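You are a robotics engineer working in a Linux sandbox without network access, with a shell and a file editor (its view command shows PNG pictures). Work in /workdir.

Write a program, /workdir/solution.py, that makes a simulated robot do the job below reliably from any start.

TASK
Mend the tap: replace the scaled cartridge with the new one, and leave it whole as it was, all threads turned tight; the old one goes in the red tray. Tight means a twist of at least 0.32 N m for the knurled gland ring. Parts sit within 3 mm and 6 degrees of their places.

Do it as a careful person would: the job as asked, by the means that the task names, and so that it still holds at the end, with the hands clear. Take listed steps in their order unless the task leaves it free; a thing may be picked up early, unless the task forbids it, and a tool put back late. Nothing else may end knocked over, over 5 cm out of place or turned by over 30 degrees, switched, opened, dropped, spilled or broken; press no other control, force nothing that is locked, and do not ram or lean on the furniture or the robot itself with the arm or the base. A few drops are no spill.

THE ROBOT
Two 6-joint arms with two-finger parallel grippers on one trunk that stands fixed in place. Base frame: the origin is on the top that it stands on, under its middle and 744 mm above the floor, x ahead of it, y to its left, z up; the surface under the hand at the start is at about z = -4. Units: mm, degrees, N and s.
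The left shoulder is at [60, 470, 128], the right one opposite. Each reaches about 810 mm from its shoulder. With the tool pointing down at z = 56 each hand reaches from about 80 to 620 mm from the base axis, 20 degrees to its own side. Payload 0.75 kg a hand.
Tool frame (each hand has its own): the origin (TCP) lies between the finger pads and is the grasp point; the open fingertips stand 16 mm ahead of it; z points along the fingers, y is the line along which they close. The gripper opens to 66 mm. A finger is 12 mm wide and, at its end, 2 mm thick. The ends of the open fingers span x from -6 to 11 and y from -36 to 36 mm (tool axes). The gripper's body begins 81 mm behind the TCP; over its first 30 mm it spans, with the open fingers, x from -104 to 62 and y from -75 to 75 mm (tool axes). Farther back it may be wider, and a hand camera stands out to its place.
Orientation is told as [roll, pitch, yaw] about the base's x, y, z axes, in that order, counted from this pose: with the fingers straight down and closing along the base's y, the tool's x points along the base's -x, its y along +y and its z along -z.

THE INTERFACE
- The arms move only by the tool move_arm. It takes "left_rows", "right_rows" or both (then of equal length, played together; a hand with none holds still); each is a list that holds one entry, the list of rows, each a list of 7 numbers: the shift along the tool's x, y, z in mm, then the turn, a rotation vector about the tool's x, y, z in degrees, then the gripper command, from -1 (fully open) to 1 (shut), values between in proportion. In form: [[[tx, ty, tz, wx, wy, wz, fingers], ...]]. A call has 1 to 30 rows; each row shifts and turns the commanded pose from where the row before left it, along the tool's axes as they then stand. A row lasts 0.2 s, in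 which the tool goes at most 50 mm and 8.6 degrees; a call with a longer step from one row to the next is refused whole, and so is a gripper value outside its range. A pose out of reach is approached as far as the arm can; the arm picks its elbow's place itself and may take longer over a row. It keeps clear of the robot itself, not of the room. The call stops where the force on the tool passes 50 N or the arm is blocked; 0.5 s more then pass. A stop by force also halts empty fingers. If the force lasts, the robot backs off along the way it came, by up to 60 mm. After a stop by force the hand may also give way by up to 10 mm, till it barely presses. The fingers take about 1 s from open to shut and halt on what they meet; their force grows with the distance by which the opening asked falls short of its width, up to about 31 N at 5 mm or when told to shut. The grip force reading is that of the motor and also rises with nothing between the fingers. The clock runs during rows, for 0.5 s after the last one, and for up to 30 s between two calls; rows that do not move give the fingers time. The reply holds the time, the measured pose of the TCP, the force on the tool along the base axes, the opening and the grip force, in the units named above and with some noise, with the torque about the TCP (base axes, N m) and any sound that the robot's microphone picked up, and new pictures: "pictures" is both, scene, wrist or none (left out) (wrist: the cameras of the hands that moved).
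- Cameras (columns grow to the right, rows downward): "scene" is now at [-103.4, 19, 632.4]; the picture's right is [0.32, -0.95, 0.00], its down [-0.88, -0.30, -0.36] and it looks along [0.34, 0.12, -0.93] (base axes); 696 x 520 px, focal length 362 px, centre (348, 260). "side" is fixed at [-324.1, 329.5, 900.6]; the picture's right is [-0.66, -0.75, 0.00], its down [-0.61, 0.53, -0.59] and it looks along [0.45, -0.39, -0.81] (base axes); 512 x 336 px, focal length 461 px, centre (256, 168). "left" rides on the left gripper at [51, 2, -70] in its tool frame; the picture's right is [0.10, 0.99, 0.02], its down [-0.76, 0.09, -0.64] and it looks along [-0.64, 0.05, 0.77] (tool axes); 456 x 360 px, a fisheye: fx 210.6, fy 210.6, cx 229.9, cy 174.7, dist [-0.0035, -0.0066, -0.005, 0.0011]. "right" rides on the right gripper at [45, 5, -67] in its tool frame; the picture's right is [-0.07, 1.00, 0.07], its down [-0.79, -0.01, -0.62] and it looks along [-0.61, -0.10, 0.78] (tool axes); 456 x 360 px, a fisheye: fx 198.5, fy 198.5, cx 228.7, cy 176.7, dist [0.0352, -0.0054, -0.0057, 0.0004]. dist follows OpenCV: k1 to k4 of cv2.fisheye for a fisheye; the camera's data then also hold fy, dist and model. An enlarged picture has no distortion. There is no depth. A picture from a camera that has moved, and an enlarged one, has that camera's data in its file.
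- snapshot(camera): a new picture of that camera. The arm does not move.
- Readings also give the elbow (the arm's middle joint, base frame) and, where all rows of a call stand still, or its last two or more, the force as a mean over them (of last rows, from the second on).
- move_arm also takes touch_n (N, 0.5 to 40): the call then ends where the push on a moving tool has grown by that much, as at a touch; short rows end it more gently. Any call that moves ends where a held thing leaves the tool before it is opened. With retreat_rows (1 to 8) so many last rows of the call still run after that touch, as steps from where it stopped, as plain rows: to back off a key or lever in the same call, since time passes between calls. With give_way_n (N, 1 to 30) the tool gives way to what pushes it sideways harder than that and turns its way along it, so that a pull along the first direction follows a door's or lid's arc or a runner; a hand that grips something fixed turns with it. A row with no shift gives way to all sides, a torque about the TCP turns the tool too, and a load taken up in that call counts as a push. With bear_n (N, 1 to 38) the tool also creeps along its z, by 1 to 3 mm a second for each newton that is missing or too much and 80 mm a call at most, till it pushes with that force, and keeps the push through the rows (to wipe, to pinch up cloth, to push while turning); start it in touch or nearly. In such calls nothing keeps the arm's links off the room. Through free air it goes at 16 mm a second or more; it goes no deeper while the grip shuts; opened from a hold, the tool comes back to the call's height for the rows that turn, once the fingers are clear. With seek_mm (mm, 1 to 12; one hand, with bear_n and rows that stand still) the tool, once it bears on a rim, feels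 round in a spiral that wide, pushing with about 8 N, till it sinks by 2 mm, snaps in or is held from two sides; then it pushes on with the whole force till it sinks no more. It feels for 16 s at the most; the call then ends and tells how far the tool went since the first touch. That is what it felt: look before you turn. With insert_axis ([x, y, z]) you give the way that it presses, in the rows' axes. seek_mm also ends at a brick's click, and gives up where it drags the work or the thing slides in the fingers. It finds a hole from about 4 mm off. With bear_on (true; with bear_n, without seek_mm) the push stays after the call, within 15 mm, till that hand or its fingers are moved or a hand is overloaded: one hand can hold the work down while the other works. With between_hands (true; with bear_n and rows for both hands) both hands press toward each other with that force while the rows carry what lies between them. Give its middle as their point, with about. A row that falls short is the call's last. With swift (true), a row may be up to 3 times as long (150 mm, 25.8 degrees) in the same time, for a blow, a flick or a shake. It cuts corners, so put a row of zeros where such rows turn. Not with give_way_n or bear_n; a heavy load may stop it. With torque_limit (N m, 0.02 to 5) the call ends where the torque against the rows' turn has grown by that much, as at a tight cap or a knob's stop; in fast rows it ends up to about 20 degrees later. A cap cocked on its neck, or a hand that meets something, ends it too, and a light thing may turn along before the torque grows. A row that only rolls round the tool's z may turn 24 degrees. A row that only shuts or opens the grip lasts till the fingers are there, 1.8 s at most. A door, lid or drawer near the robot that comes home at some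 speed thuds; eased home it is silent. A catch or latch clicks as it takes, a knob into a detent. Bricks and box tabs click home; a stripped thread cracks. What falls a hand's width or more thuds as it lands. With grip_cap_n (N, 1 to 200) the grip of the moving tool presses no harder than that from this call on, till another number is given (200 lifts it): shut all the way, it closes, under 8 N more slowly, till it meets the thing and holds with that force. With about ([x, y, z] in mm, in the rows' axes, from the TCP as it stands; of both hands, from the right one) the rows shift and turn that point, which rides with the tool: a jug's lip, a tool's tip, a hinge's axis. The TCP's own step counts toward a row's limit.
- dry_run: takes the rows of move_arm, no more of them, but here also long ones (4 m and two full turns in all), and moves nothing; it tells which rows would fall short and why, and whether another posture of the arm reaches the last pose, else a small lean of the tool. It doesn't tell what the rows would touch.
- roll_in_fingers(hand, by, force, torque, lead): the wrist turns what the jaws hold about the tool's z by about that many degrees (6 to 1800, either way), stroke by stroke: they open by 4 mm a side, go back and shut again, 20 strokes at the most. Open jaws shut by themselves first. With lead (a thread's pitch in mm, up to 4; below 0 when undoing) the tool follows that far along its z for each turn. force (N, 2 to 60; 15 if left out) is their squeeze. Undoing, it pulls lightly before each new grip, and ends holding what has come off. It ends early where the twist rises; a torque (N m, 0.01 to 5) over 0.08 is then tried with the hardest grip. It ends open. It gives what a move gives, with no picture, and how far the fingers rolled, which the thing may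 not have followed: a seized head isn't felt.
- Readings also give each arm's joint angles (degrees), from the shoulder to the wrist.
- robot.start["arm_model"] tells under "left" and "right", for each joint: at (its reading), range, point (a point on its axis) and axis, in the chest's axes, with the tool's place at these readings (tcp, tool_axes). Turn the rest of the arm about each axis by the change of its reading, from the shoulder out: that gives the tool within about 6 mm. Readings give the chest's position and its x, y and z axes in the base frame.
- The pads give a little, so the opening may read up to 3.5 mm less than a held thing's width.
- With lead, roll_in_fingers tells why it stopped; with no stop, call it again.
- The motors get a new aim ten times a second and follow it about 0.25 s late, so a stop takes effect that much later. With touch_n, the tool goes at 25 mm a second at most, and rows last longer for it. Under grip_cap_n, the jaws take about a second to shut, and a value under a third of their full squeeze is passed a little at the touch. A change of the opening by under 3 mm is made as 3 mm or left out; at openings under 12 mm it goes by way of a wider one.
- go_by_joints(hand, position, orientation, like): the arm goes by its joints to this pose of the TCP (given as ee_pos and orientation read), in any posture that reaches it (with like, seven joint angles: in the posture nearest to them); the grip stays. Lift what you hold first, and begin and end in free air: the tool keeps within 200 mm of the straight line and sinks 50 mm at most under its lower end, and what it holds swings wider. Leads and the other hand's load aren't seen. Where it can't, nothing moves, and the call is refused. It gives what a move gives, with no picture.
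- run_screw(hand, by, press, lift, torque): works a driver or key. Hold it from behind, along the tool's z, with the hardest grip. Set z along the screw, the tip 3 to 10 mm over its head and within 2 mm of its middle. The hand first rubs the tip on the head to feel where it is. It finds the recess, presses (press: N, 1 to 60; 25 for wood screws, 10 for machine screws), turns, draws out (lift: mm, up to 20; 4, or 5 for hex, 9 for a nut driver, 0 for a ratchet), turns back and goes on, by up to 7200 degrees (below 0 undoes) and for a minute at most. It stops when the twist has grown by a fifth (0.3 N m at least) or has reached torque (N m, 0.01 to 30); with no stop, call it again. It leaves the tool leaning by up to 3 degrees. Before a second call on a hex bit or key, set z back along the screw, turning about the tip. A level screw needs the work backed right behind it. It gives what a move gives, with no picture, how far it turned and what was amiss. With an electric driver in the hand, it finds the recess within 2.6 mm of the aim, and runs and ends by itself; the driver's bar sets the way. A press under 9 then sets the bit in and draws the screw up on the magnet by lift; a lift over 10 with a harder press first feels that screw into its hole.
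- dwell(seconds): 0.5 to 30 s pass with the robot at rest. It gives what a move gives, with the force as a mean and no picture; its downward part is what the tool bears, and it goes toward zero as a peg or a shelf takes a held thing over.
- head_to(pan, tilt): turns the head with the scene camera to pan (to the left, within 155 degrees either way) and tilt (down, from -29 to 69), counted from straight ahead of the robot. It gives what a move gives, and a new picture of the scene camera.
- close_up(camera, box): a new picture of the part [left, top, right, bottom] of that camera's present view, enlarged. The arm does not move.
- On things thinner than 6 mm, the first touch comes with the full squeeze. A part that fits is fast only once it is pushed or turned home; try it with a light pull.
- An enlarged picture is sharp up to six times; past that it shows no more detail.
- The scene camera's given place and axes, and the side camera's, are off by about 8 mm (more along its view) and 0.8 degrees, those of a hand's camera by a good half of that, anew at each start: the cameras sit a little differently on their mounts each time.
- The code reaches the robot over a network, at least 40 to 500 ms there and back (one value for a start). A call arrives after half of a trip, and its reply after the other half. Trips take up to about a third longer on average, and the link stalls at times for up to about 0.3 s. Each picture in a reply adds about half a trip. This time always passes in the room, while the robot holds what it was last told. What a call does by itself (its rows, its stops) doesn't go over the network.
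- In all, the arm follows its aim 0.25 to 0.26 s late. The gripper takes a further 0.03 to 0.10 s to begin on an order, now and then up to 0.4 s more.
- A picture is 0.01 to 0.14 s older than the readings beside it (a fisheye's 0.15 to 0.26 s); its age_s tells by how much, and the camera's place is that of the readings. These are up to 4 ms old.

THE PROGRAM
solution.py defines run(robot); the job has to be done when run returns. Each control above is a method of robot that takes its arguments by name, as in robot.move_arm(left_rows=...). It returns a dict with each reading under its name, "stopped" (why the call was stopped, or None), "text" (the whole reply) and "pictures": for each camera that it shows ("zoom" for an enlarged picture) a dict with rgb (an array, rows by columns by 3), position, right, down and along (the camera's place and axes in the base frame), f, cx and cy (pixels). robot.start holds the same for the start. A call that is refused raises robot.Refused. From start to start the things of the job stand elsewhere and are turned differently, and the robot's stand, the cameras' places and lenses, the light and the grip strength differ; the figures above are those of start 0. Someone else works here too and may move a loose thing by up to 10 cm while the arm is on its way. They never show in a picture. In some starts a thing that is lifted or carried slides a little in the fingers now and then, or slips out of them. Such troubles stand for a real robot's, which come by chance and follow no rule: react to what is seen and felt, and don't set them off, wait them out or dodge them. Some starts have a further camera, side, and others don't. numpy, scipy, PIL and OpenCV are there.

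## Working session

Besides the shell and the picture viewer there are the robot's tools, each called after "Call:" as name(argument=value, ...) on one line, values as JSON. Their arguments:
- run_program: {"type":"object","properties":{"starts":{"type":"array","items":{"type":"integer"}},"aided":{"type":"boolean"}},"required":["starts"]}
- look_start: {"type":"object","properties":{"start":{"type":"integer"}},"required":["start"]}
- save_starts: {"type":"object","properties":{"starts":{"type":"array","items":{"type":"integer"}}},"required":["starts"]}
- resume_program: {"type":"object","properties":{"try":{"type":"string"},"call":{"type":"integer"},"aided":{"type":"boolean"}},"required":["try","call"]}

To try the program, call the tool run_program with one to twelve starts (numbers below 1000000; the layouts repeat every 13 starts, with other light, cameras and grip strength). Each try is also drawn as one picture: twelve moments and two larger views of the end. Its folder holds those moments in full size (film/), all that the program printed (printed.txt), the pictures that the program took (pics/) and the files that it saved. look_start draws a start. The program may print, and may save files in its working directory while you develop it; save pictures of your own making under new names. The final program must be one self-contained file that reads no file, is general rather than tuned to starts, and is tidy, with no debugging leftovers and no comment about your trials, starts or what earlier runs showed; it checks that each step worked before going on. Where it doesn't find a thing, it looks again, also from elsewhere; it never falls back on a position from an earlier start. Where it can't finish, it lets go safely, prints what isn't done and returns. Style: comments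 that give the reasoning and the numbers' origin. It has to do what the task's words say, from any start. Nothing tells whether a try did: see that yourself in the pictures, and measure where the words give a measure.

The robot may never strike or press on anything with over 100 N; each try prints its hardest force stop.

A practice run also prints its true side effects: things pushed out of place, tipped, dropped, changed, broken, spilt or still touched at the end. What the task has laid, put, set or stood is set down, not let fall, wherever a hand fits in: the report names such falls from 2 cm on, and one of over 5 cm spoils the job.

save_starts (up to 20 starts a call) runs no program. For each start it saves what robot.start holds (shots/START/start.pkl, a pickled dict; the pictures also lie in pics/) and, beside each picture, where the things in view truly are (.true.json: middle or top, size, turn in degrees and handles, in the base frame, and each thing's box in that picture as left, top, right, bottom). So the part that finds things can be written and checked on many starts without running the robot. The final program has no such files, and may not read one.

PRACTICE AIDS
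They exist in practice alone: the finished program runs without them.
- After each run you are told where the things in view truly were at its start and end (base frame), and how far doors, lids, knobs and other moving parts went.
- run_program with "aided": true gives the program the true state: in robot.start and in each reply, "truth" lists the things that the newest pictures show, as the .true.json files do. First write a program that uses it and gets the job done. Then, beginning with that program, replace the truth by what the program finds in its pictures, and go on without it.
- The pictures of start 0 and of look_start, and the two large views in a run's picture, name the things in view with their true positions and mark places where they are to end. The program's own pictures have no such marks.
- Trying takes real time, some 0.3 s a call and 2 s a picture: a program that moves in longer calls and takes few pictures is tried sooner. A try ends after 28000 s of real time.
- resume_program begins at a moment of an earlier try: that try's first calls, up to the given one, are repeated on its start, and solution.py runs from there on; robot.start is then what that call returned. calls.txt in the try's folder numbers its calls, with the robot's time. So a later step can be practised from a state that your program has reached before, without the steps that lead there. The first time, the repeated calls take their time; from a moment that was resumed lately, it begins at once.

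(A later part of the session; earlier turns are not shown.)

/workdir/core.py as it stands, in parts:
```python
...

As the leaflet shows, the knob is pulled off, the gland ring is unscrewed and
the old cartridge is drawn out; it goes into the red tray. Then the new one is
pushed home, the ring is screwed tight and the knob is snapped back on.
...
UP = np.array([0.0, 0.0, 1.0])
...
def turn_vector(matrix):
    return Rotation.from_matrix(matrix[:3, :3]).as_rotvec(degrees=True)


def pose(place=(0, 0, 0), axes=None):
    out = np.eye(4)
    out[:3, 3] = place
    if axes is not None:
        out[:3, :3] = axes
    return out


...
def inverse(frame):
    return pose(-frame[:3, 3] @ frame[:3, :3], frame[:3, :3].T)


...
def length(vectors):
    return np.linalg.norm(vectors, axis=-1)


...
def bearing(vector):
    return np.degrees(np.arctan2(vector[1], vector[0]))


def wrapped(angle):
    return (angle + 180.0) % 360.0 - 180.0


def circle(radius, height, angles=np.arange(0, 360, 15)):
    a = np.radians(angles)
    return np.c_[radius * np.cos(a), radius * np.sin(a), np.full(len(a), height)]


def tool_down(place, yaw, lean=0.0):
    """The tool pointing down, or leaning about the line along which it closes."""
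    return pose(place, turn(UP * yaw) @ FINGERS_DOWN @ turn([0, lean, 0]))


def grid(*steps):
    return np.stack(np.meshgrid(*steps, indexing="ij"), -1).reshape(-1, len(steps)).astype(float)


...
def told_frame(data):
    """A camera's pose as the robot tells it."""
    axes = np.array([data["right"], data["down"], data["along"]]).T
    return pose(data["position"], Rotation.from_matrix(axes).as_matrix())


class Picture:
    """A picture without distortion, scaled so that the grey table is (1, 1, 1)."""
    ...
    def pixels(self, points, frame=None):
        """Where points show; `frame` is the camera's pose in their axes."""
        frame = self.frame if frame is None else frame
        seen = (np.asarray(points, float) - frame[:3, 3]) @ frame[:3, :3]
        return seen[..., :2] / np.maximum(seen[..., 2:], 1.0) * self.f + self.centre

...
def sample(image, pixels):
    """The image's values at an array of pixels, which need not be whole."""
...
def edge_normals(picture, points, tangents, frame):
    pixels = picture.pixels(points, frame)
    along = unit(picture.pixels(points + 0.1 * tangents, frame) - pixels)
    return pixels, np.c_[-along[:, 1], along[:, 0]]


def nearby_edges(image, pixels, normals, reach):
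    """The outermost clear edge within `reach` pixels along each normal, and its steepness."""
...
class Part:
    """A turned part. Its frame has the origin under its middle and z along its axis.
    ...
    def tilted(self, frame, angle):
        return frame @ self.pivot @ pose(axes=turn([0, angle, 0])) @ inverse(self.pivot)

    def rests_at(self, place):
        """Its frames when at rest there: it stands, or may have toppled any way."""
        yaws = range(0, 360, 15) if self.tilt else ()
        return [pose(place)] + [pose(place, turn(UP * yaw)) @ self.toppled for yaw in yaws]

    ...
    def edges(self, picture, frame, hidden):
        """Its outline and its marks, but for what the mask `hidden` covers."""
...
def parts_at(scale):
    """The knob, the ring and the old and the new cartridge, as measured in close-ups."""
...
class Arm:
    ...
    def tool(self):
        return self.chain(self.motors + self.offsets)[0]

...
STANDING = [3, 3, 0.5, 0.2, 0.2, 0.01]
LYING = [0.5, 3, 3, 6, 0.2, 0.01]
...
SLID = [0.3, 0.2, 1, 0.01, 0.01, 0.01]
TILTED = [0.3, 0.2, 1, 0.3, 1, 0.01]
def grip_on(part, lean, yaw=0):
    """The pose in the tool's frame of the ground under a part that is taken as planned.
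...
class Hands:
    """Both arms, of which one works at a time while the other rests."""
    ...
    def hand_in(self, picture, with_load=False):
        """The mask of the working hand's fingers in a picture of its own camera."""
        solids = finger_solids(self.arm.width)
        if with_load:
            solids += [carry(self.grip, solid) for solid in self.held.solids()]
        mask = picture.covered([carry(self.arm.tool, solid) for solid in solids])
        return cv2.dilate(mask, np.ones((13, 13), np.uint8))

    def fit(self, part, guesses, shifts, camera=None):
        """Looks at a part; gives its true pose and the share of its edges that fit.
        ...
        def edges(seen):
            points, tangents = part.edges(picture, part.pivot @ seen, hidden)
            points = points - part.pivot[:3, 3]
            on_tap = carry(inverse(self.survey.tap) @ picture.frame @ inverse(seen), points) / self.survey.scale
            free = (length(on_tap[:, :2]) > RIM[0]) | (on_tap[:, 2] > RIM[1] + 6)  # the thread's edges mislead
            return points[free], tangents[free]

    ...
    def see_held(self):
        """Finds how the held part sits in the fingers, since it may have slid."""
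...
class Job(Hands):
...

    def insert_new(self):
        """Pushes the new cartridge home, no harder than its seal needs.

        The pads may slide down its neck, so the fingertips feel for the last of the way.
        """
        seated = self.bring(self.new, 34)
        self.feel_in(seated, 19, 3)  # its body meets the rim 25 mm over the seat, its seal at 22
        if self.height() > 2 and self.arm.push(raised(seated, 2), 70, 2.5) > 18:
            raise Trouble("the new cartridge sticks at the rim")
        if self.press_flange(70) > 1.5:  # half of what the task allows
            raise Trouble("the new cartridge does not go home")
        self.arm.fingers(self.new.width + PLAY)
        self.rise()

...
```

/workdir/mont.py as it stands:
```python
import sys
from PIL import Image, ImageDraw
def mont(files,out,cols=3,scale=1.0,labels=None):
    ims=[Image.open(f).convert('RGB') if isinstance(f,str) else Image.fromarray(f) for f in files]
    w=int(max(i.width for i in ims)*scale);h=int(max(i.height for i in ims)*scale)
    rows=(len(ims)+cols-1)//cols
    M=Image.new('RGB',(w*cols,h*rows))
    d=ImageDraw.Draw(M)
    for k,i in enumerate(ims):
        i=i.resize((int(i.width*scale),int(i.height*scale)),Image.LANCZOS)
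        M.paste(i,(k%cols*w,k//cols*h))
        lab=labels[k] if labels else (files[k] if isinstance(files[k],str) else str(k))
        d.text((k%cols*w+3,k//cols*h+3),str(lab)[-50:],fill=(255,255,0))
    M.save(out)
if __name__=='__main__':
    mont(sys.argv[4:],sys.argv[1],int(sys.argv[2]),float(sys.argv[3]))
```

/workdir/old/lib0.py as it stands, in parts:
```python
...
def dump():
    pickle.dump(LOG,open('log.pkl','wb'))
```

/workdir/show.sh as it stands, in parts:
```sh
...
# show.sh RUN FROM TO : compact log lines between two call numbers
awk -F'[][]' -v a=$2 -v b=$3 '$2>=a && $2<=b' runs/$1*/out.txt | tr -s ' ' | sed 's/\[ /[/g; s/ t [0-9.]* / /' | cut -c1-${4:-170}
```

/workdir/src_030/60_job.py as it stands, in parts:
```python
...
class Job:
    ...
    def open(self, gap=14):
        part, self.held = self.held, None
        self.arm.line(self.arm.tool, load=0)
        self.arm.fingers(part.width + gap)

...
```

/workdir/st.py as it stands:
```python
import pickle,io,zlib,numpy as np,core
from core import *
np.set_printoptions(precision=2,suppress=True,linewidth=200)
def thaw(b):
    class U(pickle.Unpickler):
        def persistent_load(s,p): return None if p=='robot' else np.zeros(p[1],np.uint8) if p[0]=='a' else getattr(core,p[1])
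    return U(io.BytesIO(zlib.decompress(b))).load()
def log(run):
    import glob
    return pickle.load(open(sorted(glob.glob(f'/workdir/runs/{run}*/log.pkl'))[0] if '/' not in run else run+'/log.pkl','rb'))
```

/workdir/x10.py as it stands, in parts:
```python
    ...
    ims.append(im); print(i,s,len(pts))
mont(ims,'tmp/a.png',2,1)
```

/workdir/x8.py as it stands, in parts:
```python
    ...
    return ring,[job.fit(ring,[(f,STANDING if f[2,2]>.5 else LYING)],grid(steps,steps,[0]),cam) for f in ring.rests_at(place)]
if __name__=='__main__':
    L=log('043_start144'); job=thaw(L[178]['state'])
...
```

```bash
cd /workdir && cat > x12.py <<'EOF'
from st import *
import json
from PIL import Image
from mont import mont
L=log('067_start820775'); job=thaw([e for e in L if e.get('step')=='insert_new'][0]['state'])
job.arm=a=job.arms['right']; job.held=job.new; job.grip=grip_on(job.new,0); a.width=job.new.width-1
_f=Hands.fit
def f(s,*k):
    o=_f(s,*k); s.last=o; return o
Hands.fit=f; ims=[]
for n in (312,318,320,341,343,365,367,388,390,412,414,433,435):
    p=f'runs/066_start820775/pics/{n}_zoom.'; d=json.load(open(p+'json')); d['rgb']=np.array(Image.open(p+'png').convert('RGB'))
    pic=Picture(d,a.tool@a.mount); job.survey.close_up=lambda *k:pic; job.see_held(); g=inverse(a.tool)@job.last[0]
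    print(n,round(job.last[1],2),'pivot',(g@job.new.pivot)[:3,3],'foot',g[:3,3],'slant %.1f'%np.degrees(np.arctan2(g[2,0],-g[2,2])),np.array(d['position']),np.array(d['along']))
    if n in (320,343,414,435):
        im=d['rgb'].copy(); seen=inverse(job.last[0])@pic.frame
        for x,y in pic.pixels(job.new.edges(pic,seen,job.hand_in(pic))[0],seen): cv2.circle(im,(int(x),int(y)),1,(0,255,0),-1)
        ims.append(im)
mont(ims,'tmp/a.png',4,0.85)
EOF
rm -f tmp/a.png; python3 x12.py; sed -n '/===== insert_new/,/FEEL/p' runs/067_start820775/out.txt | tr -s ' ' | sed 's/\[ /[/g; s/ t [0-9.]* / /' | cut -c1-160 | tail -28
```

```text
312 0.94 pivot [ 1.81  0.   14.98] foot [ 1.81  0.   55.32] slant -0.0 [ 134.  -397.4  135.2] [ 0.2   0.49 -0.85]
318 0.73 pivot [ 2.12 -0.02 14.29] foot [ 2.12 -0.02 54.63] slant -0.0 [ 117.5 -156.8  249.6] [ 0.15  0.5  -0.85]
320 0.6 pivot [ 3.97 -0.01 11.45] foot [-6.57  0.35 50.39] slant -15.1 [ 120.1 -160.4  230.1] [ 0.16  0.49 -0.86]
341 0.65 pivot [ 3.96 -0.03 11.4 ] foot [-5.79  0.62 50.54] slant -14.0 [ 125.8 -133.1  259.9] [ 0.11  0.25 -0.96]
343 0.63 pivot [ 3.89 -0.06 11.45] foot [-5.86  0.59 50.59] slant -14.0 [ 125.3 -134.5  241.2] [ 0.12  0.25 -0.96]
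365 0.61 pivot [ 3.65 -0.05 11.87] foot [-6.1   0.6  51.02] slant -14.0 [ 125.5 -134.   264. ] [ 0.12  0.25 -0.96]
367 0.61 pivot [ 3.6  -0.05 11.93] foot [-6.15  0.6  51.07] slant -14.0 [ 125.5 -134.1  241.6] [ 0.12  0.26 -0.96]
388 0.68 pivot [ 2.7  -0.04  9.95] foot [-4.59  0.56 49.62] slant -10.4 [ 126.8 -133.1  266.5] [ 0.12  0.25 -0.96]
390 0.51 pivot [2.81 0.03 9.7 ] foot [-4.48  0.63 49.37] slant -10.4 [ 126.7 -134.6  243.6] [ 0.12  0.26 -0.96]
412 0.6 pivot [ 2.25  0.02 10.88] foot [-5.04  0.63 50.56] slant -10.4 [ 126.3 -135.5  265.9] [ 0.11  0.26 -0.96]
414 0.63 pivot [ 2.12  0.01 11.15] foot [-5.17  0.61 50.83] slant -10.4 [ 125.  -141.1  237.3] [ 0.13  0.31 -0.94]
433 0.72 pivot [ 3.66 -0.07 11.26] foot [-5.98  0.56 50.43] slant -13.8 [ 125.2 -142.   263.1] [ 0.12  0.31 -0.94]
435 0.61 pivot [ 3.63 -0.11 11.25] foot [-6.01  0.52 50.42] slant -13.8 [ 123.2 -163.1  232.8] [ 0.16  0.53 -0.83]
[292] SEE loose new share 0.88 moved [0.74 0.06 -3.08] [0.03 -0.4 ] centre [146.6 -346.8 28.4] tilt 0.4 ([145.0, -345.0, 28.0], 0)
[293] r [147. -344.6 51.8] [0.2 -0.4 74.1] F [4.2 8.1 -0.5] Tz -0.03 w 18.4 33.2
[294] r [147.3 -342.9 64.7] [0.2 -0.6 74.1] F [3.2 0.7 -13.1] Tz 0.01 w 18.4 33.0
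[295] SEE held new share 0.92 moved [0.4 -0.09 -3.45] [-0. 0.] centre [146.8 -344.8 41. ] tilt 0.6 ([145.0, -344.0, 41.0], 0)
[296] r [146.9 -344.8 184.4] [0.2 -0.6 74.2] F [1.5 2. -11. ] Tz 0.0 w 18.4 33.2
[298] r [133. -105.3 183.5] [-0. 0.2 78.6] F [-0.7 -15.1 -5.4] Tz 0.02 w 18.4 33.1
[299] fit sight_tap share 0.89 moved [0.31 0.67 -0.11] [-0.58 0.4 -0. ]
[300] SEE held new share 0.65 moved [-0.29 0.03 0.56] [-0. 0.] centre [132.7 -108. 160.2] tilt 0.2 ([130.0, -105.0, 158.0], 1)
[301] r [133.5 -105.4 165.2] [0.2 0.3 78.6] F [-0.9 3.1 7.2] Tz 0.02 w 18.4 33.4
[302] SEE held new share 0.69 moved [0.15 -0.01 -0.2 ] [-0. 0.] centre [132.9 -107.8 141.9] tilt 0.4 ([130.0, -105.0, 139.0], 1)
[303] r [133.3 -105.7 160.9] [-0.1 0.1 78.6] F [0.9 3.6 6.8] Tz 0.02 w 18.4 33.1
[304] r [133.5 -104.3 160.7] [-0.1 -0.4 78.6] F [-0.3 2.4 6.5] Tz 0.02 w 18.4 32.4
[305] r [133.4 -104.6 160.4] [-0.1 -0.2 78.6] F [-1.8 -5.9 -0.5] Tz -0.06 w 18.4 32.9
[306] r [133. -105.6 159.2] [-0.1 0. 78.6] F [0.5 3.3 6.1] Tz 0.0 w 18.4 33.2
[307] r [134. -104.7 157.8] [-0.1 0.1 78.6] F [-1.3 -2.4 5.1] Tz 0.0 w 18.4 32.9
[308] r [133.7 -105.1 155.6] [0. 0.1 78.6] F [2.1 8.2 5.7] Tz 0.04 w 18.4 32.9
[309] r [133.7 -105. 153.7] [0. -0.1 78.6] F [0.9 6.9 6. ] Tz -0.03 w 18.4 33.3
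[310] r [133.6 -104.9 153.4] [0. -0.1 78.6] F [1.1 2.2 5.8] Tz 0.01 w 18.4 33.5
[311] r [133.7 -105. 151.4] [0. 0.2 78.6] F [0.9 3.3 7.5] Tz 0.0 w 18.4 33.1
[312] r [133.5 -105.2 149.9] [0. 0.1 78.6] F [0.9 3.2 4.1] Tz 0.01 w 18.4 32.8
[313] r [133.8 -104.4 148.8] [0. -0.2 78.6] F [1. 5.6 5.2] Tz -0.01 w 18.4 33.5
[314] r [133.8 -104.6 147.7] [0. -0.2 78.6] F [-0.1 -1.7 2. ] Tz 0.02 w 18.4 33.1
[315] r [133.8 -104.6 147.3] [0. -0.1 78.6] F [0.4 0.9 4.9] Tz 0.0 w 18.4 32.3
[316] r [133.6 -105. 147.1] [0. 0. 78.6] F [0.6 4. 10. ] Tz -0.02 w 18.4 32.9
[317] r [133.7 -104.9 146.3] [0. -0.1 78.6] F [2. 9.8 17.4] Tz 0.0 w 18.4 33.1
[318] r [133.9 -104.6 145.4] [0. -0.2 78.6] F [1.3 2.4 12.5] Tz 0.02 w 18.4 33.0
[319] r [133.9 -104.6 145.4] [0. -0.2 78.6] F [1.6 9.6 18.6] Tz 0.0 w 18.4 33.1
[319] FEEL the new cartridge 20.59 14
```

View /workdir/tmp/a.png

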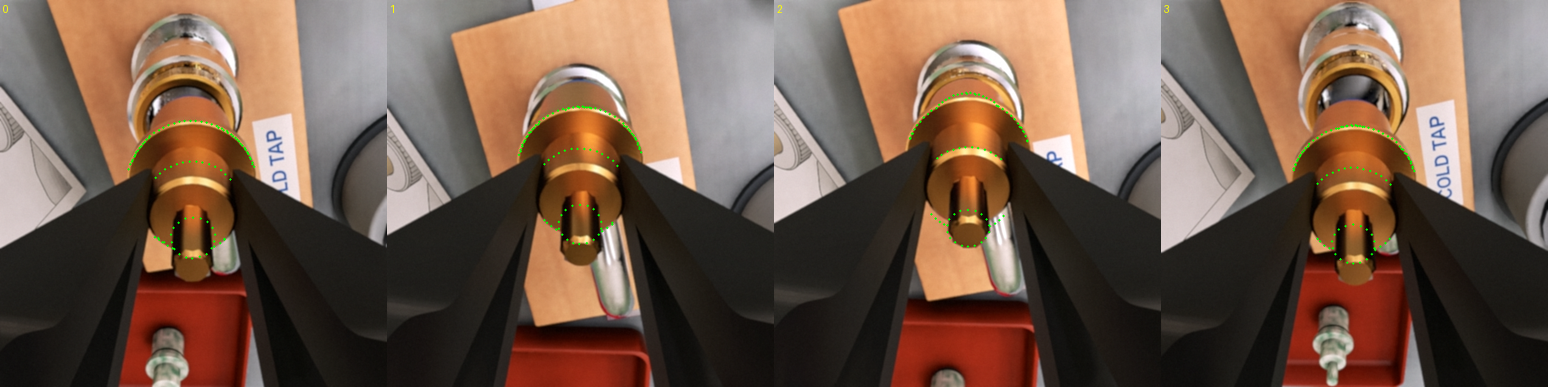

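```bash
cd /workdir && grep -H "SEE held" runs/0[456]*/out.txt | python3 -c "
import sys,re
n=0
for l in sys.stdin:
    m=re.search(r'moved \[.*?\] \[(.*?)\]',l); n+=1
    if m and abs(float(m.group(1).split()[1]))>4: print(re.sub(r'centre \[.*?\]','',' '.join(l.split()))[5:].replace('/out.txt:',''))
print(n)" | tail -32; cat > x13.py <<'EOF'
from st import *
import json
from PIL import Image
L=log('067_start820775'); job=thaw([e for e in L if e.get('step')=='insert_new'][0]['state'])
job.arm=a=job.arms['right']; P=job.held=job.new; a.width=P.width-1
g0=pose([-0.5,0,3])@grip_on(P,0)
_e=Part.edges
def thin(s,picture,frame,hidden):
    p,t=_e(s,picture,frame,hidden)
    if not len(p): return p,t
    px=picture.pixels(p,frame); gap=GAP*picture.f/length(frame[:3,3]-UP*s.height/2); keep=[]
    for i,q in enumerate(px):
        if not keep or length(px[keep]-q).min()>gap: keep.append(i)
    return p[keep],t[keep]
for GAP in (0,1.0,1.5):
  Part.edges=thin if GAP else _e
  for n in (312,318,320,341,343,433,435):
    p=f'runs/066_start820775/pics/{n}_zoom.'; d=json.load(open(p+'json')); d['rgb']=np.array(Image.open(p+'png').convert('RGB'))
    pic=Picture(d,a.tool@a.mount); job.survey.close_up=lambda *k:pic; fr=a.tool@g0
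    sh=grid(np.arange(-5,5.1,0.5),[0],np.arange(-4,14,0.5))@a.tool[:3,:3].T
    F=[job.fit(P,[g],sh) for g in [(fr,SLID)]+[(P.tilted(fr,t),TILTED) for t in range(-16,17,4)]]
    print(GAP,n,' '.join('%.0f:%.2f'%(np.degrees(np.arctan2((g:=inverse(a.tool)@f)[2,0],-g[2,2])),s) for f,s in F),(inverse(a.tool)@F[0][0]@P.pivot)[:3,3])
EOF
python3 x13.py
```

```text
053_start191[310] SEE held ring share 0.77 moved [-1.81 -0.58 3.36] [0.42 9.19]  tilt 9.0 ([22.0, 281.0, 29.0], 9)
053_start193[127] SEE held ring share 0.66 moved [-1.06 0.06 1.11] [0.22 4.97]  tilt 4.8 ([140.0, -121.0, 105.0], 0)
053_start195[228] SEE held scaled share 0.67 moved [1.3 0.17 1.02] [ 0.28 -7.69]  tilt 6.8 ([112.0, -58.0, 158.0], 6)
053_start198[182] SEE held ring share 0.43 moved [ 4.54 -0.64 -6.45] [ 0.12 -15.74]  tilt 15.6 ([120.0, -40.0, 110.0], 15)
053_start198[189] SEE held ring share 0.46 moved [ 4.16 -0.26 -5.62] [ -0.05 -15.45]  tilt 15.5 ([119.0, -39.0, 111.0], 14)
053_start198[301] SEE held scaled share 0.49 moved [2.29 0.38 1.35] [ 0.09 -7.86]  tilt 7.4 ([118.0, -42.0, 161.0], 6)
053_start198[305] SEE held scaled share 0.72 moved [ 3.38 0.06 -3.04] [ 0.26 -5.9 ]  tilt 5.9 ([164.0, 14.0, 76.0], 7)
054_start191[300] SEE held ring share 0.66 moved [ 2.66 0.51 -4.93] [ 0.18 -9.2 ]  tilt 9.3 ([1.0, 310.0, 14.0], 0)
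055_start200[55] SEE held knob share 0.8 moved [-1.92 -0.26 -8.82] [-1.37 6.49]  tilt 6.8 ([120.0, -20.0, 159.0], 7)
055_start203[220] SEE held scaled share 0.72 moved [ 3.41 0.24 -0.91] [-0.02 -5.64]  tilt 5.4 ([119.0, -126.0, 159.0], 5)
055_start207[133] SEE held ring share 0.93 moved [ 1.56 0.04 -1.96] [-0.06 4.1 ]  tilt 4.2 ([0.0, -181.0, 28.0], 5)
055_start217[209] SEE held scaled share 0.85 moved [-2.37 0.02 -0.37] [0.05 4.04]  tilt 4.3 ([95.0, 118.0, 161.0], 4)
057_start211[227] SEE held scaled share 0.7 moved [ 4.86 -0.01 -0.43] [ 0.01 -8.05]  tilt 7.4 ([121.0, -39.0, 159.0], 7)
057_start214[205] SEE held scaled share 0.73 moved [ 2.69 0.14 -8.6 ] [ 0.26 -11.19]  tilt 11.0 ([116.0, -127.0, 146.0], 10)
057_start219[223] SEE held scaled share 0.65 moved [ 4.23 -0.02 0.99] [ 0.07 -6.93]  tilt 6.7 ([141.0, -121.0, 164.0], 6)
058_start224[236] SEE held scaled share 0.6 moved [ 4.98 -0.21 0.22] [-0.11 -7.62]  tilt 7.3 ([121.0, -39.0, 161.0], 7)
058_start228[205] SEE held scaled share 0.58 moved [ 3.78 -0.19 -0.37] [-0.12 -4.85]  tilt 4.6 ([132.0, -103.0, 160.0], 5)
061_start20417[224] SEE held scaled share 0.75 moved [1.24 0.02 0.08] [-0.08 -5.87]  tilt 5.3 ([131.0, -107.0, 161.0], 5)
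062_start144[322] SEE held ring share 0.6 moved [7.05 0.13 2.91] [ -0.25 -10.87]  tilt 79.8 ([-30.0, -121.0, 22.0], 90)
062_start144[333] SEE held ring share 0.72 moved [-5.44 -0.48 -0.52] [-0.62 6.17]  tilt 6.1 ([-29.0, -154.0, 19.0], 169)
062_start144[783] SEE held ring share 0.68 moved [ 2.12 -0.11 -7.71] [ -0.08 -12.7 ]  tilt 12.1 ([-23.0, -156.0, 9.0], 180)
062_start144[792] SEE held ring share 0.7 moved [-0.09 0.09 7.39] [ 0.67 11.64]  tilt 11.5 ([112.0, -279.0, 27.0], 168)
062_start144[822] SEE held ring share 0.59 moved [ 3.94 0.07 -8.94] [ -0.02 -19.06]  tilt 18.7 ([105.0, -120.0, 170.0], 179)
062_start144[849] SEE held ring share 0.55 moved [ 1.79 0.03 -4.08] [-0.16 -5.59]  tilt 5.5 ([107.0, -121.0, 101.0], 180)
062_start144[883] SEE held ring share 0.56 moved [4.06 0.23 2.29] [-0.17 8.21]  tilt 8.0 ([107.0, -122.0, 101.0], 180)
062_start144[925] SEE held ring share 0.56 moved [4.09 0.15 2. ] [0.24 7.85]  tilt 7.6 ([107.0, -122.0, 101.0], 180)
062_start144[946] SEE held ring share 0.58 moved [ 2.74 -0.1 -2.63] [ 0.28 -4.62]  tilt 4.6 ([107.0, -122.0, 101.0], 179)
062_start144[967] SEE held ring share 0.64 moved [ 4.1 -0.02 -8.34] [ 0. -17.87]  tilt 17.7 ([107.0, -121.0, 168.0], 180)
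064_start223[55] SEE held knob share 0.88 moved [-1.52 0.24 -1.34] [0.27 4.4 ]  tilt 5.1 ([139.0, -89.0, 162.0], 5)
064_start227[220] SEE held ring share 0.75 moved [ 1.42 -0.04 -1.64] [-0.27 5.66]  tilt 6.2 ([-5.0, -172.0, 20.0], 6)
067_start402713[185] SEE held scaled share 0.76 moved [ 2.87 0.16 -0.93] [ 0.02 -4.24]  tilt 3.5 ([128.0, -122.0, 162.0], 3)
3338
0 312 -0:0.94 -15:0.54 -14:0.43 -7:0.37 -1:0.93 -0:0.97 1:0.82 3:0.49 1:0.65 17:0.23 [ 1.81  0.   14.98]
0 318 -0:0.73 -16:0.45 -14:0.46 -10:0.54 -1:0.77 -0:0.75 1:0.58 9:0.40 14:0.25 21:0.31 [ 2.08 -0.02 14.35]
0 320 0:0.37 -15:0.63 -14:0.58 -10:0.58 -0:0.48 5:0.51 6:0.35 10:0.34 13:0.42 22:0.33 [ 3.59 -0.15 12.76]
0 341 0:0.50 -14:0.66 -13:0.58 -9:0.48 2:0.63 5:0.47 8:0.39 11:0.41 11:0.43 15:0.42 [ 3.25 -0.19 12.94]
0 343 0:0.48 -14:0.58 -13:0.60 -9:0.46 2:0.61 2:0.62 3:0.43 11:0.42 10:0.34 15:0.39 [ 4.54 -0.12 11.57]
0 433 0:0.38 -14:0.67 -14:0.72 -9:0.39 2:0.74 6:0.42 7:0.33 12:0.42 16:0.25 23:0.40 [ 4.52 -0.08 11.06]
0 435 0:0.71 -14:0.53 -14:0.55 -10:0.49 -5:0.38 1:0.68 2:0.50 12:0.42 13:0.39 17:0.40 [ 2.66 -0.1  12.76]
1.0 312 -0:0.95 -18:0.44 -8:0.45 -6:0.38 -1:0.96 -0:0.98 1:0.55 3:0.38 2:0.41 18:0.33 [ 1.8   0.01 15.04]
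1.0 318 -0:0.75 -16:0.41 -10:0.50 -10:0.56 -1:0.77 -0:0.78 2:0.33 9:0.42 15:0.32 19:0.33 [ 2.07 -0.02 14.45]
1.0 320 0:0.58 -15:0.52 -10:0.56 -10:0.49 1:0.55 5:0.49 8:0.45 10:0.40 14:0.38 15:0.25 [ 2.27 -0.08 14.27]
1.0 341 0:0.54 -14:0.60 -9:0.49 -9:0.46 2:0.63 4:0.46 7:0.41 10:0.39 12:0.38 15:0.38 [ 2.85 -0.12 13.22]
1.0 343 0:0.46 -14:0.52 -10:0.43 -9:0.43 2:0.57 2:0.64 3:0.38 10:0.43 9:0.46 13:0.39 [ 2.8  -0.13 13.36]
1.0 433 0:0.32 -14:0.66 -10:0.44 -9:0.42 2:0.71 6:0.48 9:0.36 11:0.38 15:0.42 15:0.40 [ 3.66 -0.03 11.81]
1.0 435 0:0.71 -15:0.55 -10:0.50 -9:0.46 0:0.68 0:0.67 2:0.34 5:0.27 17:0.31 16:0.17 [ 2.62 -0.07 12.78]
1.5 312 -0:0.94 -18:0.31 -10:0.47 -6:0.52 -1:0.94 -0:0.98 2:0.40 2:0.37 9:0.33 16:0.31 [ 1.78  0.03 15.11]
1.5 318 -0:0.74 -15:0.32 -10:0.62 -9:0.56 -1:0.91 -0:0.92 2:0.19 8:0.39 14:0.35 19:0.32 [ 2.33 -0.09 14.14]
1.5 320 -0:0.57 -15:0.36 -10:0.60 -9:0.55 1:0.62 5:0.35 8:0.42 10:0.43 14:0.44 20:0.39 [ 2.18 -0.06 14.41]
1.5 341 0:0.55 -14:0.49 -10:0.53 -9:0.52 2:0.70 2:0.69 7:0.47 10:0.37 9:0.43 13:0.29 [ 2.45 -0.04 13.67]
1.5 343 0:0.58 -14:0.49 -10:0.50 -9:0.50 2:0.65 2:0.57 4:0.46 10:0.43 10:0.49 13:0.41 [ 2.38 -0.07 13.8 ]
1.5 433 0:0.57 -14:0.54 -9:0.52 -9:0.45 2:0.70 5:0.42 8:0.40 11:0.34 13:0.51 15:0.45 [ 2.68  0.01 12.77]
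1.5 435 0:0.75 -15:0.42 -10:0.58 -9:0.53 0:0.77 1:0.72 4:0.28 4:0.29 16:0.39 16:0.43 [ 2.49 -0.04 12.96]
```

```bash
cd /workdir && cat > x14.py <<'EOF'
from st import *
import glob,json,sys
from PIL import Image
from multiprocessing import Pool
KEY={'the old cartridge':'scaled','the new cartridge':'new','the knob':'knob','the gland ring':'ring'}
def collect():
    C=[]
    for d in sorted(glob.glob('runs/05[3-8]_*/log.pkl')+glob.glob('runs/06[17]_*/log.pkl')):
        L=pickle.load(open(d,'rb'))
        for i,e in enumerate(L):
            if 'see' in e and e['see'][4]==SLID:
                t=[t for t in e['r'].get('truth') or [] if KEY[e['see'][0]] in t['name']]
                moved=length(turn_vector(inverse(e['see'][1])@e['see'][2]))
                if t and (e['see'][3]<(0.72 if 'cart' in e['see'][0] else 0.62) or moved>2):
                    cam=e['k']['camera']; C.append(dict(id=f'{d[5:-8]}:{i}',z=e['r']['pictures']['zoom'],frame=e['frame'],tool=e['tools'][cam],w=e['widths'][cam],tap=e['tap'],scale=e['scale'],name=e['see'][0],guess=e['see'][1],tilt=t[0]['tilt']))
    return C
class O: pass
_e=Part.edges
def one(c):
    out=[]
    for GAP in GAPS:
        def thin(s,picture,frame,hidden):
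            p,t=_e(s,picture,frame,hidden)
            if not len(p): return p,t
            _,keep=np.unique(picture.pixels(p,frame)//(GAP*picture.f/length(frame[:3,3]-UP*s.height/2)),axis=0,return_index=True)
            return p[keep],t[keep]
        Part.edges=thin if GAP else _e
        j=Hands.__new__(Hands); j.arm=O(); j.arm.tool=c['tool']; j.arm.width=c['w']; j.arm.side='right'; j.survey=O(); j.survey.tap=c['tap']; j.survey.scale=c['scale']
        pic=Picture(c['z'],c['frame']); j.survey.close_up=lambda *a:pic
        P=[p for p in parts_at(c['scale']) if p.name==c['name']][0]; fr=c['guess']
        sh=grid(np.arange(-5,5.1,0.5),[0],np.arange(-4,14,0.5))@c['tool'][:3,:3].T; R=[]
        for g in [(fr,SLID)]+[(P.tilted(fr,t),TILTED) for t in sorted(range(-16,17,4),key=abs)]:
            f,s=j.fit(P,[g],sh); seen=inverse(f)@pic.frame
            p,t=P.edges(pic,seen,j.hand_in(pic)); px,no=edge_normals(pic,p,t,seen); _,stp=nearby_edges(pic.rgb,px,no,1.5)
            R.append((np.degrees(np.arccos(min(1,f[2,2]))),s,np.tanh(stp*10).mean(),np.tanh(stp*20).mean()))
        out.append(R)
    return c['id'],c['name'],c['tilt'],np.array(out)
GAPS=(0,1.3,2)
if __name__=='__main__':
    C=collect()
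    L=log('067_start820775'); job=thaw([e for e in L if e.get('step')=='insert_new'][0]['state']); a=job.arms['right']; P=job.new; T=tool_down([200,-300,300],0)
    for n in (318,320,341,343,365,367,433,435):
        p=f'runs/066_start820775/pics/{n}_zoom.'; d=json.load(open(p+'json')); d['rgb']=np.array(Image.open(p+'png').convert('RGB'))
        C.append(dict(id=f'066:{n}',z=d,frame=T@a.mount,tool=T,w=P.width-1,tap=job.survey.tap,scale=job.survey.scale,name=P.name,guess=T@pose([-0.5,0,3])@grip_on(P,0),tilt=1))
    print(len(C))
    with Pool(2) as p: R=p.map(one,C,4)
    pickle.dump(R,open('tmp/held.pkl','wb'))
EOF
OMP_NUM_THREADS=1 timeout 570 python3 x14.py; cat > x15.py <<'EOF'
import pickle,numpy as np
R=pickle.load(open('tmp/held.pkl','rb'))
for kind in ('cartridge','ring','knob'):
  S=[r for r in R if kind in r[1]]; print(kind,len(S))
  for g in range(3):
    for name,w in (('share',[1,0,0]),('t10',[0,1,0]),('t20',[0,0,1]),('share+t10',[.5,.5,0])):
        mar=[];bad=0;best=[]
        for id,_,tilt,A in S:
            a=A[g]; s=a[:,1:]@w; ok=abs(a[:,0]-tilt)<3; no=abs(a[:,0]-tilt)>5.5
            if ok.any() and no.any(): mar.append(s[ok].max()-s[no].max()); best.append(s[ok].max())
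            early=np.nonzero(a[:,1]>0.75)[0]; n=early[0]+1 if len(early) else 10
            k=(s[:n]+(0.15 if name=='share' else 0.08)*(np.arange(n)==0)).argmax(); bad+=abs(a[k,0]-tilt)>4
        print('  gap',g,name,'margin pct 0/2/10/50',np.percentile(mar,[0,2,10,50]).round(2),'best',np.percentile(best,[0,5,50]).round(2),'bad',bad)
EOF
python3 x15.py
```

```text
324
cartridge 147
  gap 0 share margin pct 0/2/10/50 [-0.13 -0.03  0.05  0.19] best [0.49 0.57 0.71] bad 3
  gap 0 t10 margin pct 0/2/10/50 [-0.01  0.03  0.07  0.14] best [0.73 0.81 0.91] bad 0
  gap 0 t20 margin pct 0/2/10/50 [0.   0.03 0.06 0.1 ] best [0.86 0.93 0.98] bad 1
  gap 0 share+t10 margin pct 0/2/10/50 [-0.07  0.01  0.08  0.17] best [0.63 0.7  0.8 ] bad 1
  gap 1 share margin pct 0/2/10/50 [-0.1  -0.05  0.03  0.19] best [0.46 0.53 0.69] bad 2
  gap 1 t10 margin pct 0/2/10/50 [-0.03  0.01  0.05  0.12] best [0.71 0.78 0.9 ] bad 0
  gap 1 t20 margin pct 0/2/10/50 [-0.05  0.01  0.05  0.08] best [0.82 0.91 0.97] bad 0
  gap 1 share+t10 margin pct 0/2/10/50 [-0.06 -0.01  0.06  0.16] best [0.6  0.69 0.79] bad 1
  gap 2 share margin pct 0/2/10/50 [-0.12 -0.08  0.04  0.19] best [0.33 0.52 0.69] bad 2
  gap 2 t10 margin pct 0/2/10/50 [-0.03 -0.01  0.05  0.12] best [0.7  0.76 0.89] bad 0
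  gap 2 t20 margin pct 0/2/10/50 [-0.03 -0.01  0.05  0.09] best [0.85 0.89 0.97] bad 2
  gap 2 share+t10 margin pct 0/2/10/50 [-0.08 -0.01  0.06  0.16] best [0.54 0.67 0.79] bad 3
ring 175
  gap 0 share margin pct 0/2/10/50 [-0.18 -0.12 -0.04  0.11] best [0.38 0.45 0.59] bad 4
  gap 0 t10 margin pct 0/2/10/50 [-0.09 -0.06 -0.03  0.04] best [0.46 0.6  0.71] bad 4
  gap 0 t20 margin pct 0/2/10/50 [-0.08 -0.06 -0.04  0.03] best [0.6  0.75 0.83] bad 5
  gap 0 share+t10 margin pct 0/2/10/50 [-0.13 -0.07 -0.02  0.08] best [0.45 0.54 0.66] bad 6
  gap 1 share margin pct 0/2/10/50 [-0.16 -0.12 -0.07  0.06] best [0.34 0.41 0.52] bad 8
  gap 1 t10 margin pct 0/2/10/50 [-0.11 -0.08 -0.05  0.02] best [0.44 0.56 0.69] bad 15
  gap 1 t20 margin pct 0/2/10/50 [-0.14 -0.09 -0.07  0.  ] best [0.59 0.69 0.82] bad 33
  gap 1 share+t10 margin pct 0/2/10/50 [-0.13 -0.08 -0.05  0.04] best [0.4  0.5  0.62] bad 13
  gap 2 share margin pct 0/2/10/50 [-0.34 -0.15 -0.09  0.02] best [0.19 0.41 0.52] bad 9
  gap 2 t10 margin pct 0/2/10/50 [-0.18 -0.09 -0.06  0.  ] best [0.45 0.56 0.68] bad 25
  gap 2 t20 margin pct 0/2/10/50 [-0.16 -0.09 -0.07 -0.01] best [0.6  0.7  0.81] bad 37
  gap 2 share+t10 margin pct 0/2/10/50 [-0.26 -0.1  -0.06  0.02] best [0.35 0.5  0.61] bad 22
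knob 2
  gap 0 share margin pct 0/2/10/50 [0.24 0.25 0.26 0.34] best [0.82 0.82 0.84] bad 0
  gap 0 t10 margin pct 0/2/10/50 [0.19 0.2  0.2  0.24] best [0.95 0.95 0.95] bad 0
  gap 0 t20 margin pct 0/2/10/50 [0.16 0.16 0.17 0.21] best [0.99 0.99 0.99] bad 0
  gap 0 share+t10 margin pct 0/2/10/50 [0.22 0.22 0.23 0.29] best [0.89 0.89 0.9 ] bad 0
  gap 1 share margin pct 0/2/10/50 [0.26 0.27 0.28 0.34] best [0.82 0.82 0.83] bad 0
  gap 1 t10 margin pct 0/2/10/50 [0.24 0.24 0.25 0.29] best [0.95 0.95 0.95] bad 0
  gap 1 t20 margin pct 0/2/10/50 [0.21 0.21 0.22 0.25] best [0.99 0.99 0.99] bad 0
  gap 1 share+t10 margin pct 0/2/10/50 [0.25 0.26 0.27 0.32] best [0.89 0.89 0.89] bad 0
  gap 2 share margin pct 0/2/10/50 [0.22 0.23 0.25 0.34] best [0.78 0.78 0.8 ] bad 0
  gap 2 t10 margin pct 0/2/10/50 [0.22 0.23 0.23 0.28] best [0.95 0.95 0.95] bad 0
  gap 2 t20 margin pct 0/2/10/50 [0.19 0.19 0.2  0.24] best [0.99 0.99 0.99] bad 0
  gap 2 share+t10 margin pct 0/2/10/50 [0.22 0.22 0.24 0.31] best [0.86 0.86 0.87] bad 0
```

```bash
cd /workdir && cat > x15.py <<'EOF'
import pickle,numpy as np
R=pickle.load(open('tmp/held.pkl','rb'))
for name,w,b in [('share',[1,0,0],.15)]+[('t10',[0,1,0],b) for b in (.03,.05,.08,.1,.12)]:
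    bad=[]
    for id,nm,tilt,A in R:
        a=A[0]; s=a[:,1:]@w; early=np.nonzero(a[:,1]>0.75)[0]; n=early[0]+1 if len(early) else 10
        k=(s[:n]+b*(np.arange(n)==0)+(a[:n,1]>0.0)).argmax(); got=a[k,0] if a[k,1]>0.5 else a[0,0]
        if abs(got-tilt)>4: bad.append(f'{nm.split()[1]}:{tilt}>{got:.0f}')
    print(name,b,bad)
EOF
python3 x15.py; cat > x16.py <<'EOF'
from st import *
import glob
from multiprocessing import Pool
from x14 import KEY,O
def collect():
    C=[]
    for d in sorted(glob.glob('runs/05[3-8]_*/log.pkl')+glob.glob('runs/06[1-7]_*/log.pkl')):
        L=pickle.load(open(d,'rb'))
        for i,e in enumerate(L):
            if 'see' in e and e['see'][4]==STANDING and len(e.get('draw',[]))>3:
                t=[t for t in e['r'].get('truth') or [] if KEY[e['see'][0]] in t['name']]
                P=[p for p in parts_at(e['scale']) if p.name==e['see'][0]][0]; g=e['see'][1]; place=(g@inverse(P.toppled) if g[2,2]<.5 else g)[:3,3]
                near=bool(t) and length(place[:2]-t[0]['centre'][:2])<22
                if t and ((near and (t[0]['tilt']>30 or i%3==0)) or (not near and 'ring' in P.name and e['see'][3]>0.25)):
                    cam=e['k']['camera']; c='right' if cam=='scene' else cam
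                    C.append(dict(id=f'{d[5:-8]}:{i}',cam=cam,z=e['r']['pictures']['zoom'],frame=e['frame'],tool=e['tools'][c],w=e['widths'][c],tap=e['tap'],scale=e['scale'],name=P.name,place=place,tilt=t[0]['tilt'] if near else -1))
    return C
def one(c):
    j=Hands.__new__(Hands); j.arm=O(); j.arm.tool=c['tool']; j.arm.width=c['w']; j.arm.side='right'; j.survey=O(); j.survey.tap=c['tap']; j.survey.scale=c['scale']
    pic=Picture(c['z'],c['frame']); j.survey.close_up=lambda *a:pic
    P=[p for p in parts_at(c['scale']) if p.name==c['name']][0]; st=np.linspace(-15,15,31); R=[]
    for g in P.rests_at(c['place']):
        f,s=j.fit(P,[(g,STANDING if g[2,2]>.5 else LYING)],grid(st,st,[0]),c['cam']); seen=inverse(f)@pic.frame
        p,t=P.edges(pic,seen,j.hand_in(pic)*(c['cam']!='scene')); sharp=0
        if len(p): px,no=edge_normals(pic,p,t,seen); sharp=np.tanh(10*nearby_edges(pic.rgb,px,no,1.5)[1]).mean()
        v=sample(pic.value,pic.pixels(circle(P.radius,6,bearing(seen[:3,3])+np.arange(-60,61,2)),seen))
        R.append((f[2,2]>.5,bearing(f[:3,2]),s,sharp,v.std()))
    return c['id'],c['name'],c['tilt'],np.array(R)
if __name__=='__main__':
    C=collect(); print(len(C))
    with Pool(2) as p: R=p.map(one,C,4)
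    for id,nm,tilt,a in R:
        early=np.nonzero(a[:,2]>0.75)[0]; a=a[:early[0]+1] if len(early) else a; first=np.arange(len(a))==0
        k1=(a[:,2]+.15*first).argmax(); k2=(a[:,3]+.08*first).argmax()
        diff=a[k1,0]!=a[k2,0] or (not a[k1,0] and abs(wrapped(a[k1,1]-a[k2,1]))>8) or (a[k1,2]>.45)!=(a[k2,2]>.45)
        if (diff and max(a[k1,2],a[k2,2])>.45) or ('ring' in nm and not a[k1,0] and a[k1,2]>.33): print(id,nm[4:9],tilt,a[k1],a[k2] if diff else '')
EOF
OMP_NUM_THREADS=1 timeout 570 python3 x16.py
```

```text
share 0.15 ['gland:0>6', 'gland:0>5', 'gland:15>0', 'gland:14>0', 'gland:0>9', 'old:7>0', 'gland:0>6', 'new:1>15', 'new:1>14']
t10 0.03 ['gland:0>5', 'gland:0>5', 'gland:0>4', 'gland:0>8', 'gland:0>5', 'gland:0>5', 'gland:0>5', 'gland:0>6', 'gland:15>0', 'gland:14>0', 'gland:0>6', 'gland:0>6', 'gland:0>6', 'gland:0>6', 'gland:0>6', 'gland:0>5', 'gland:0>6', 'gland:0>5', 'gland:0>5', 'gland:0>5', 'gland:0>5', 'gland:0>5', 'old:7>0', 'gland:0>5', 'gland:0>5', 'gland:0>5', 'gland:0>5', 'gland:0>6', 'gland:0>4', 'gland:0>4', 'gland:0>6', 'gland:0>5', 'gland:0>4', 'gland:0>5', 'new:1>15']
t10 0.05 ['gland:0>5', 'gland:0>5', 'gland:15>0', 'gland:14>0', 'gland:0>6', 'gland:0>6', 'gland:0>6', 'gland:0>6', 'gland:0>5', 'gland:0>5', 'old:7>0', 'gland:0>5', 'gland:0>6', 'gland:0>5', 'gland:0>4', 'gland:0>5']
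t10 0.08 ['gland:9>0', 'gland:0>5', 'gland:15>0', 'gland:14>0', 'gland:0>6', 'old:7>0']
t10 0.1 ['gland:9>0', 'gland:15>0', 'gland:14>0', 'old:7>0']
t10 0.12 ['gland:11>1', 'gland:9>0', 'gland:15>0', 'gland:14>0', 'gland:5>0', 'old:7>0', 'old:5>0']
57
062_start144:183 gland 90 [ 0.   -3.35  0.47  0.63  0.31] 
062_start144:223 gland 90 [ 0.   -3.47  0.43  0.62  0.3 ] 
062_start144:266 gland 90 [ 0.   -3.38  0.45  0.63  0.3 ] 
062_start144:306 gland 90 [ 0.   -3.41  0.44  0.63  0.3 ] 
062_start144:1000 gland -1 [ 0.   -7.09  0.49  0.59  0.36] [   1.   -170.79    0.22    0.63    0.3 ]
063_start144:183 gland 90 [ 0.   -3.13  0.43  0.62  0.31] 
063_start144:187 gland 90 [ 0.   -4.68  0.68  0.68  0.38] 
064_start223:204 gland -1 [0.   0.75 0.38 0.4  0.33] 
064_start224:188 gland -1 [ 0.   67.55  0.33  0.52  0.25] 
064_start224:189 gland -1 [0.   1.51 0.35 0.36 0.27] 
064_start224:195 gland 90 [0.   3.45 0.69 0.7  0.31] 
064_start224:199 gland 90 [0.   3.43 0.79 0.76 0.42] 
064_start225:199 gland 90 [  0.   -44.76   0.81   0.86   0.49] 
064_start225:203 gland 90 [  0.   -44.7    0.67   0.66   0.41] 
064_start228:228 gland -1 [ 0.   92.06  0.39  0.53  0.09] 
067_start511208:290 gland -1 [  0.   165.23   0.42   0.44   0.02] 
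067_start511208:292 gland -1 [  0.   165.24   0.37   0.42   0.05] 
```

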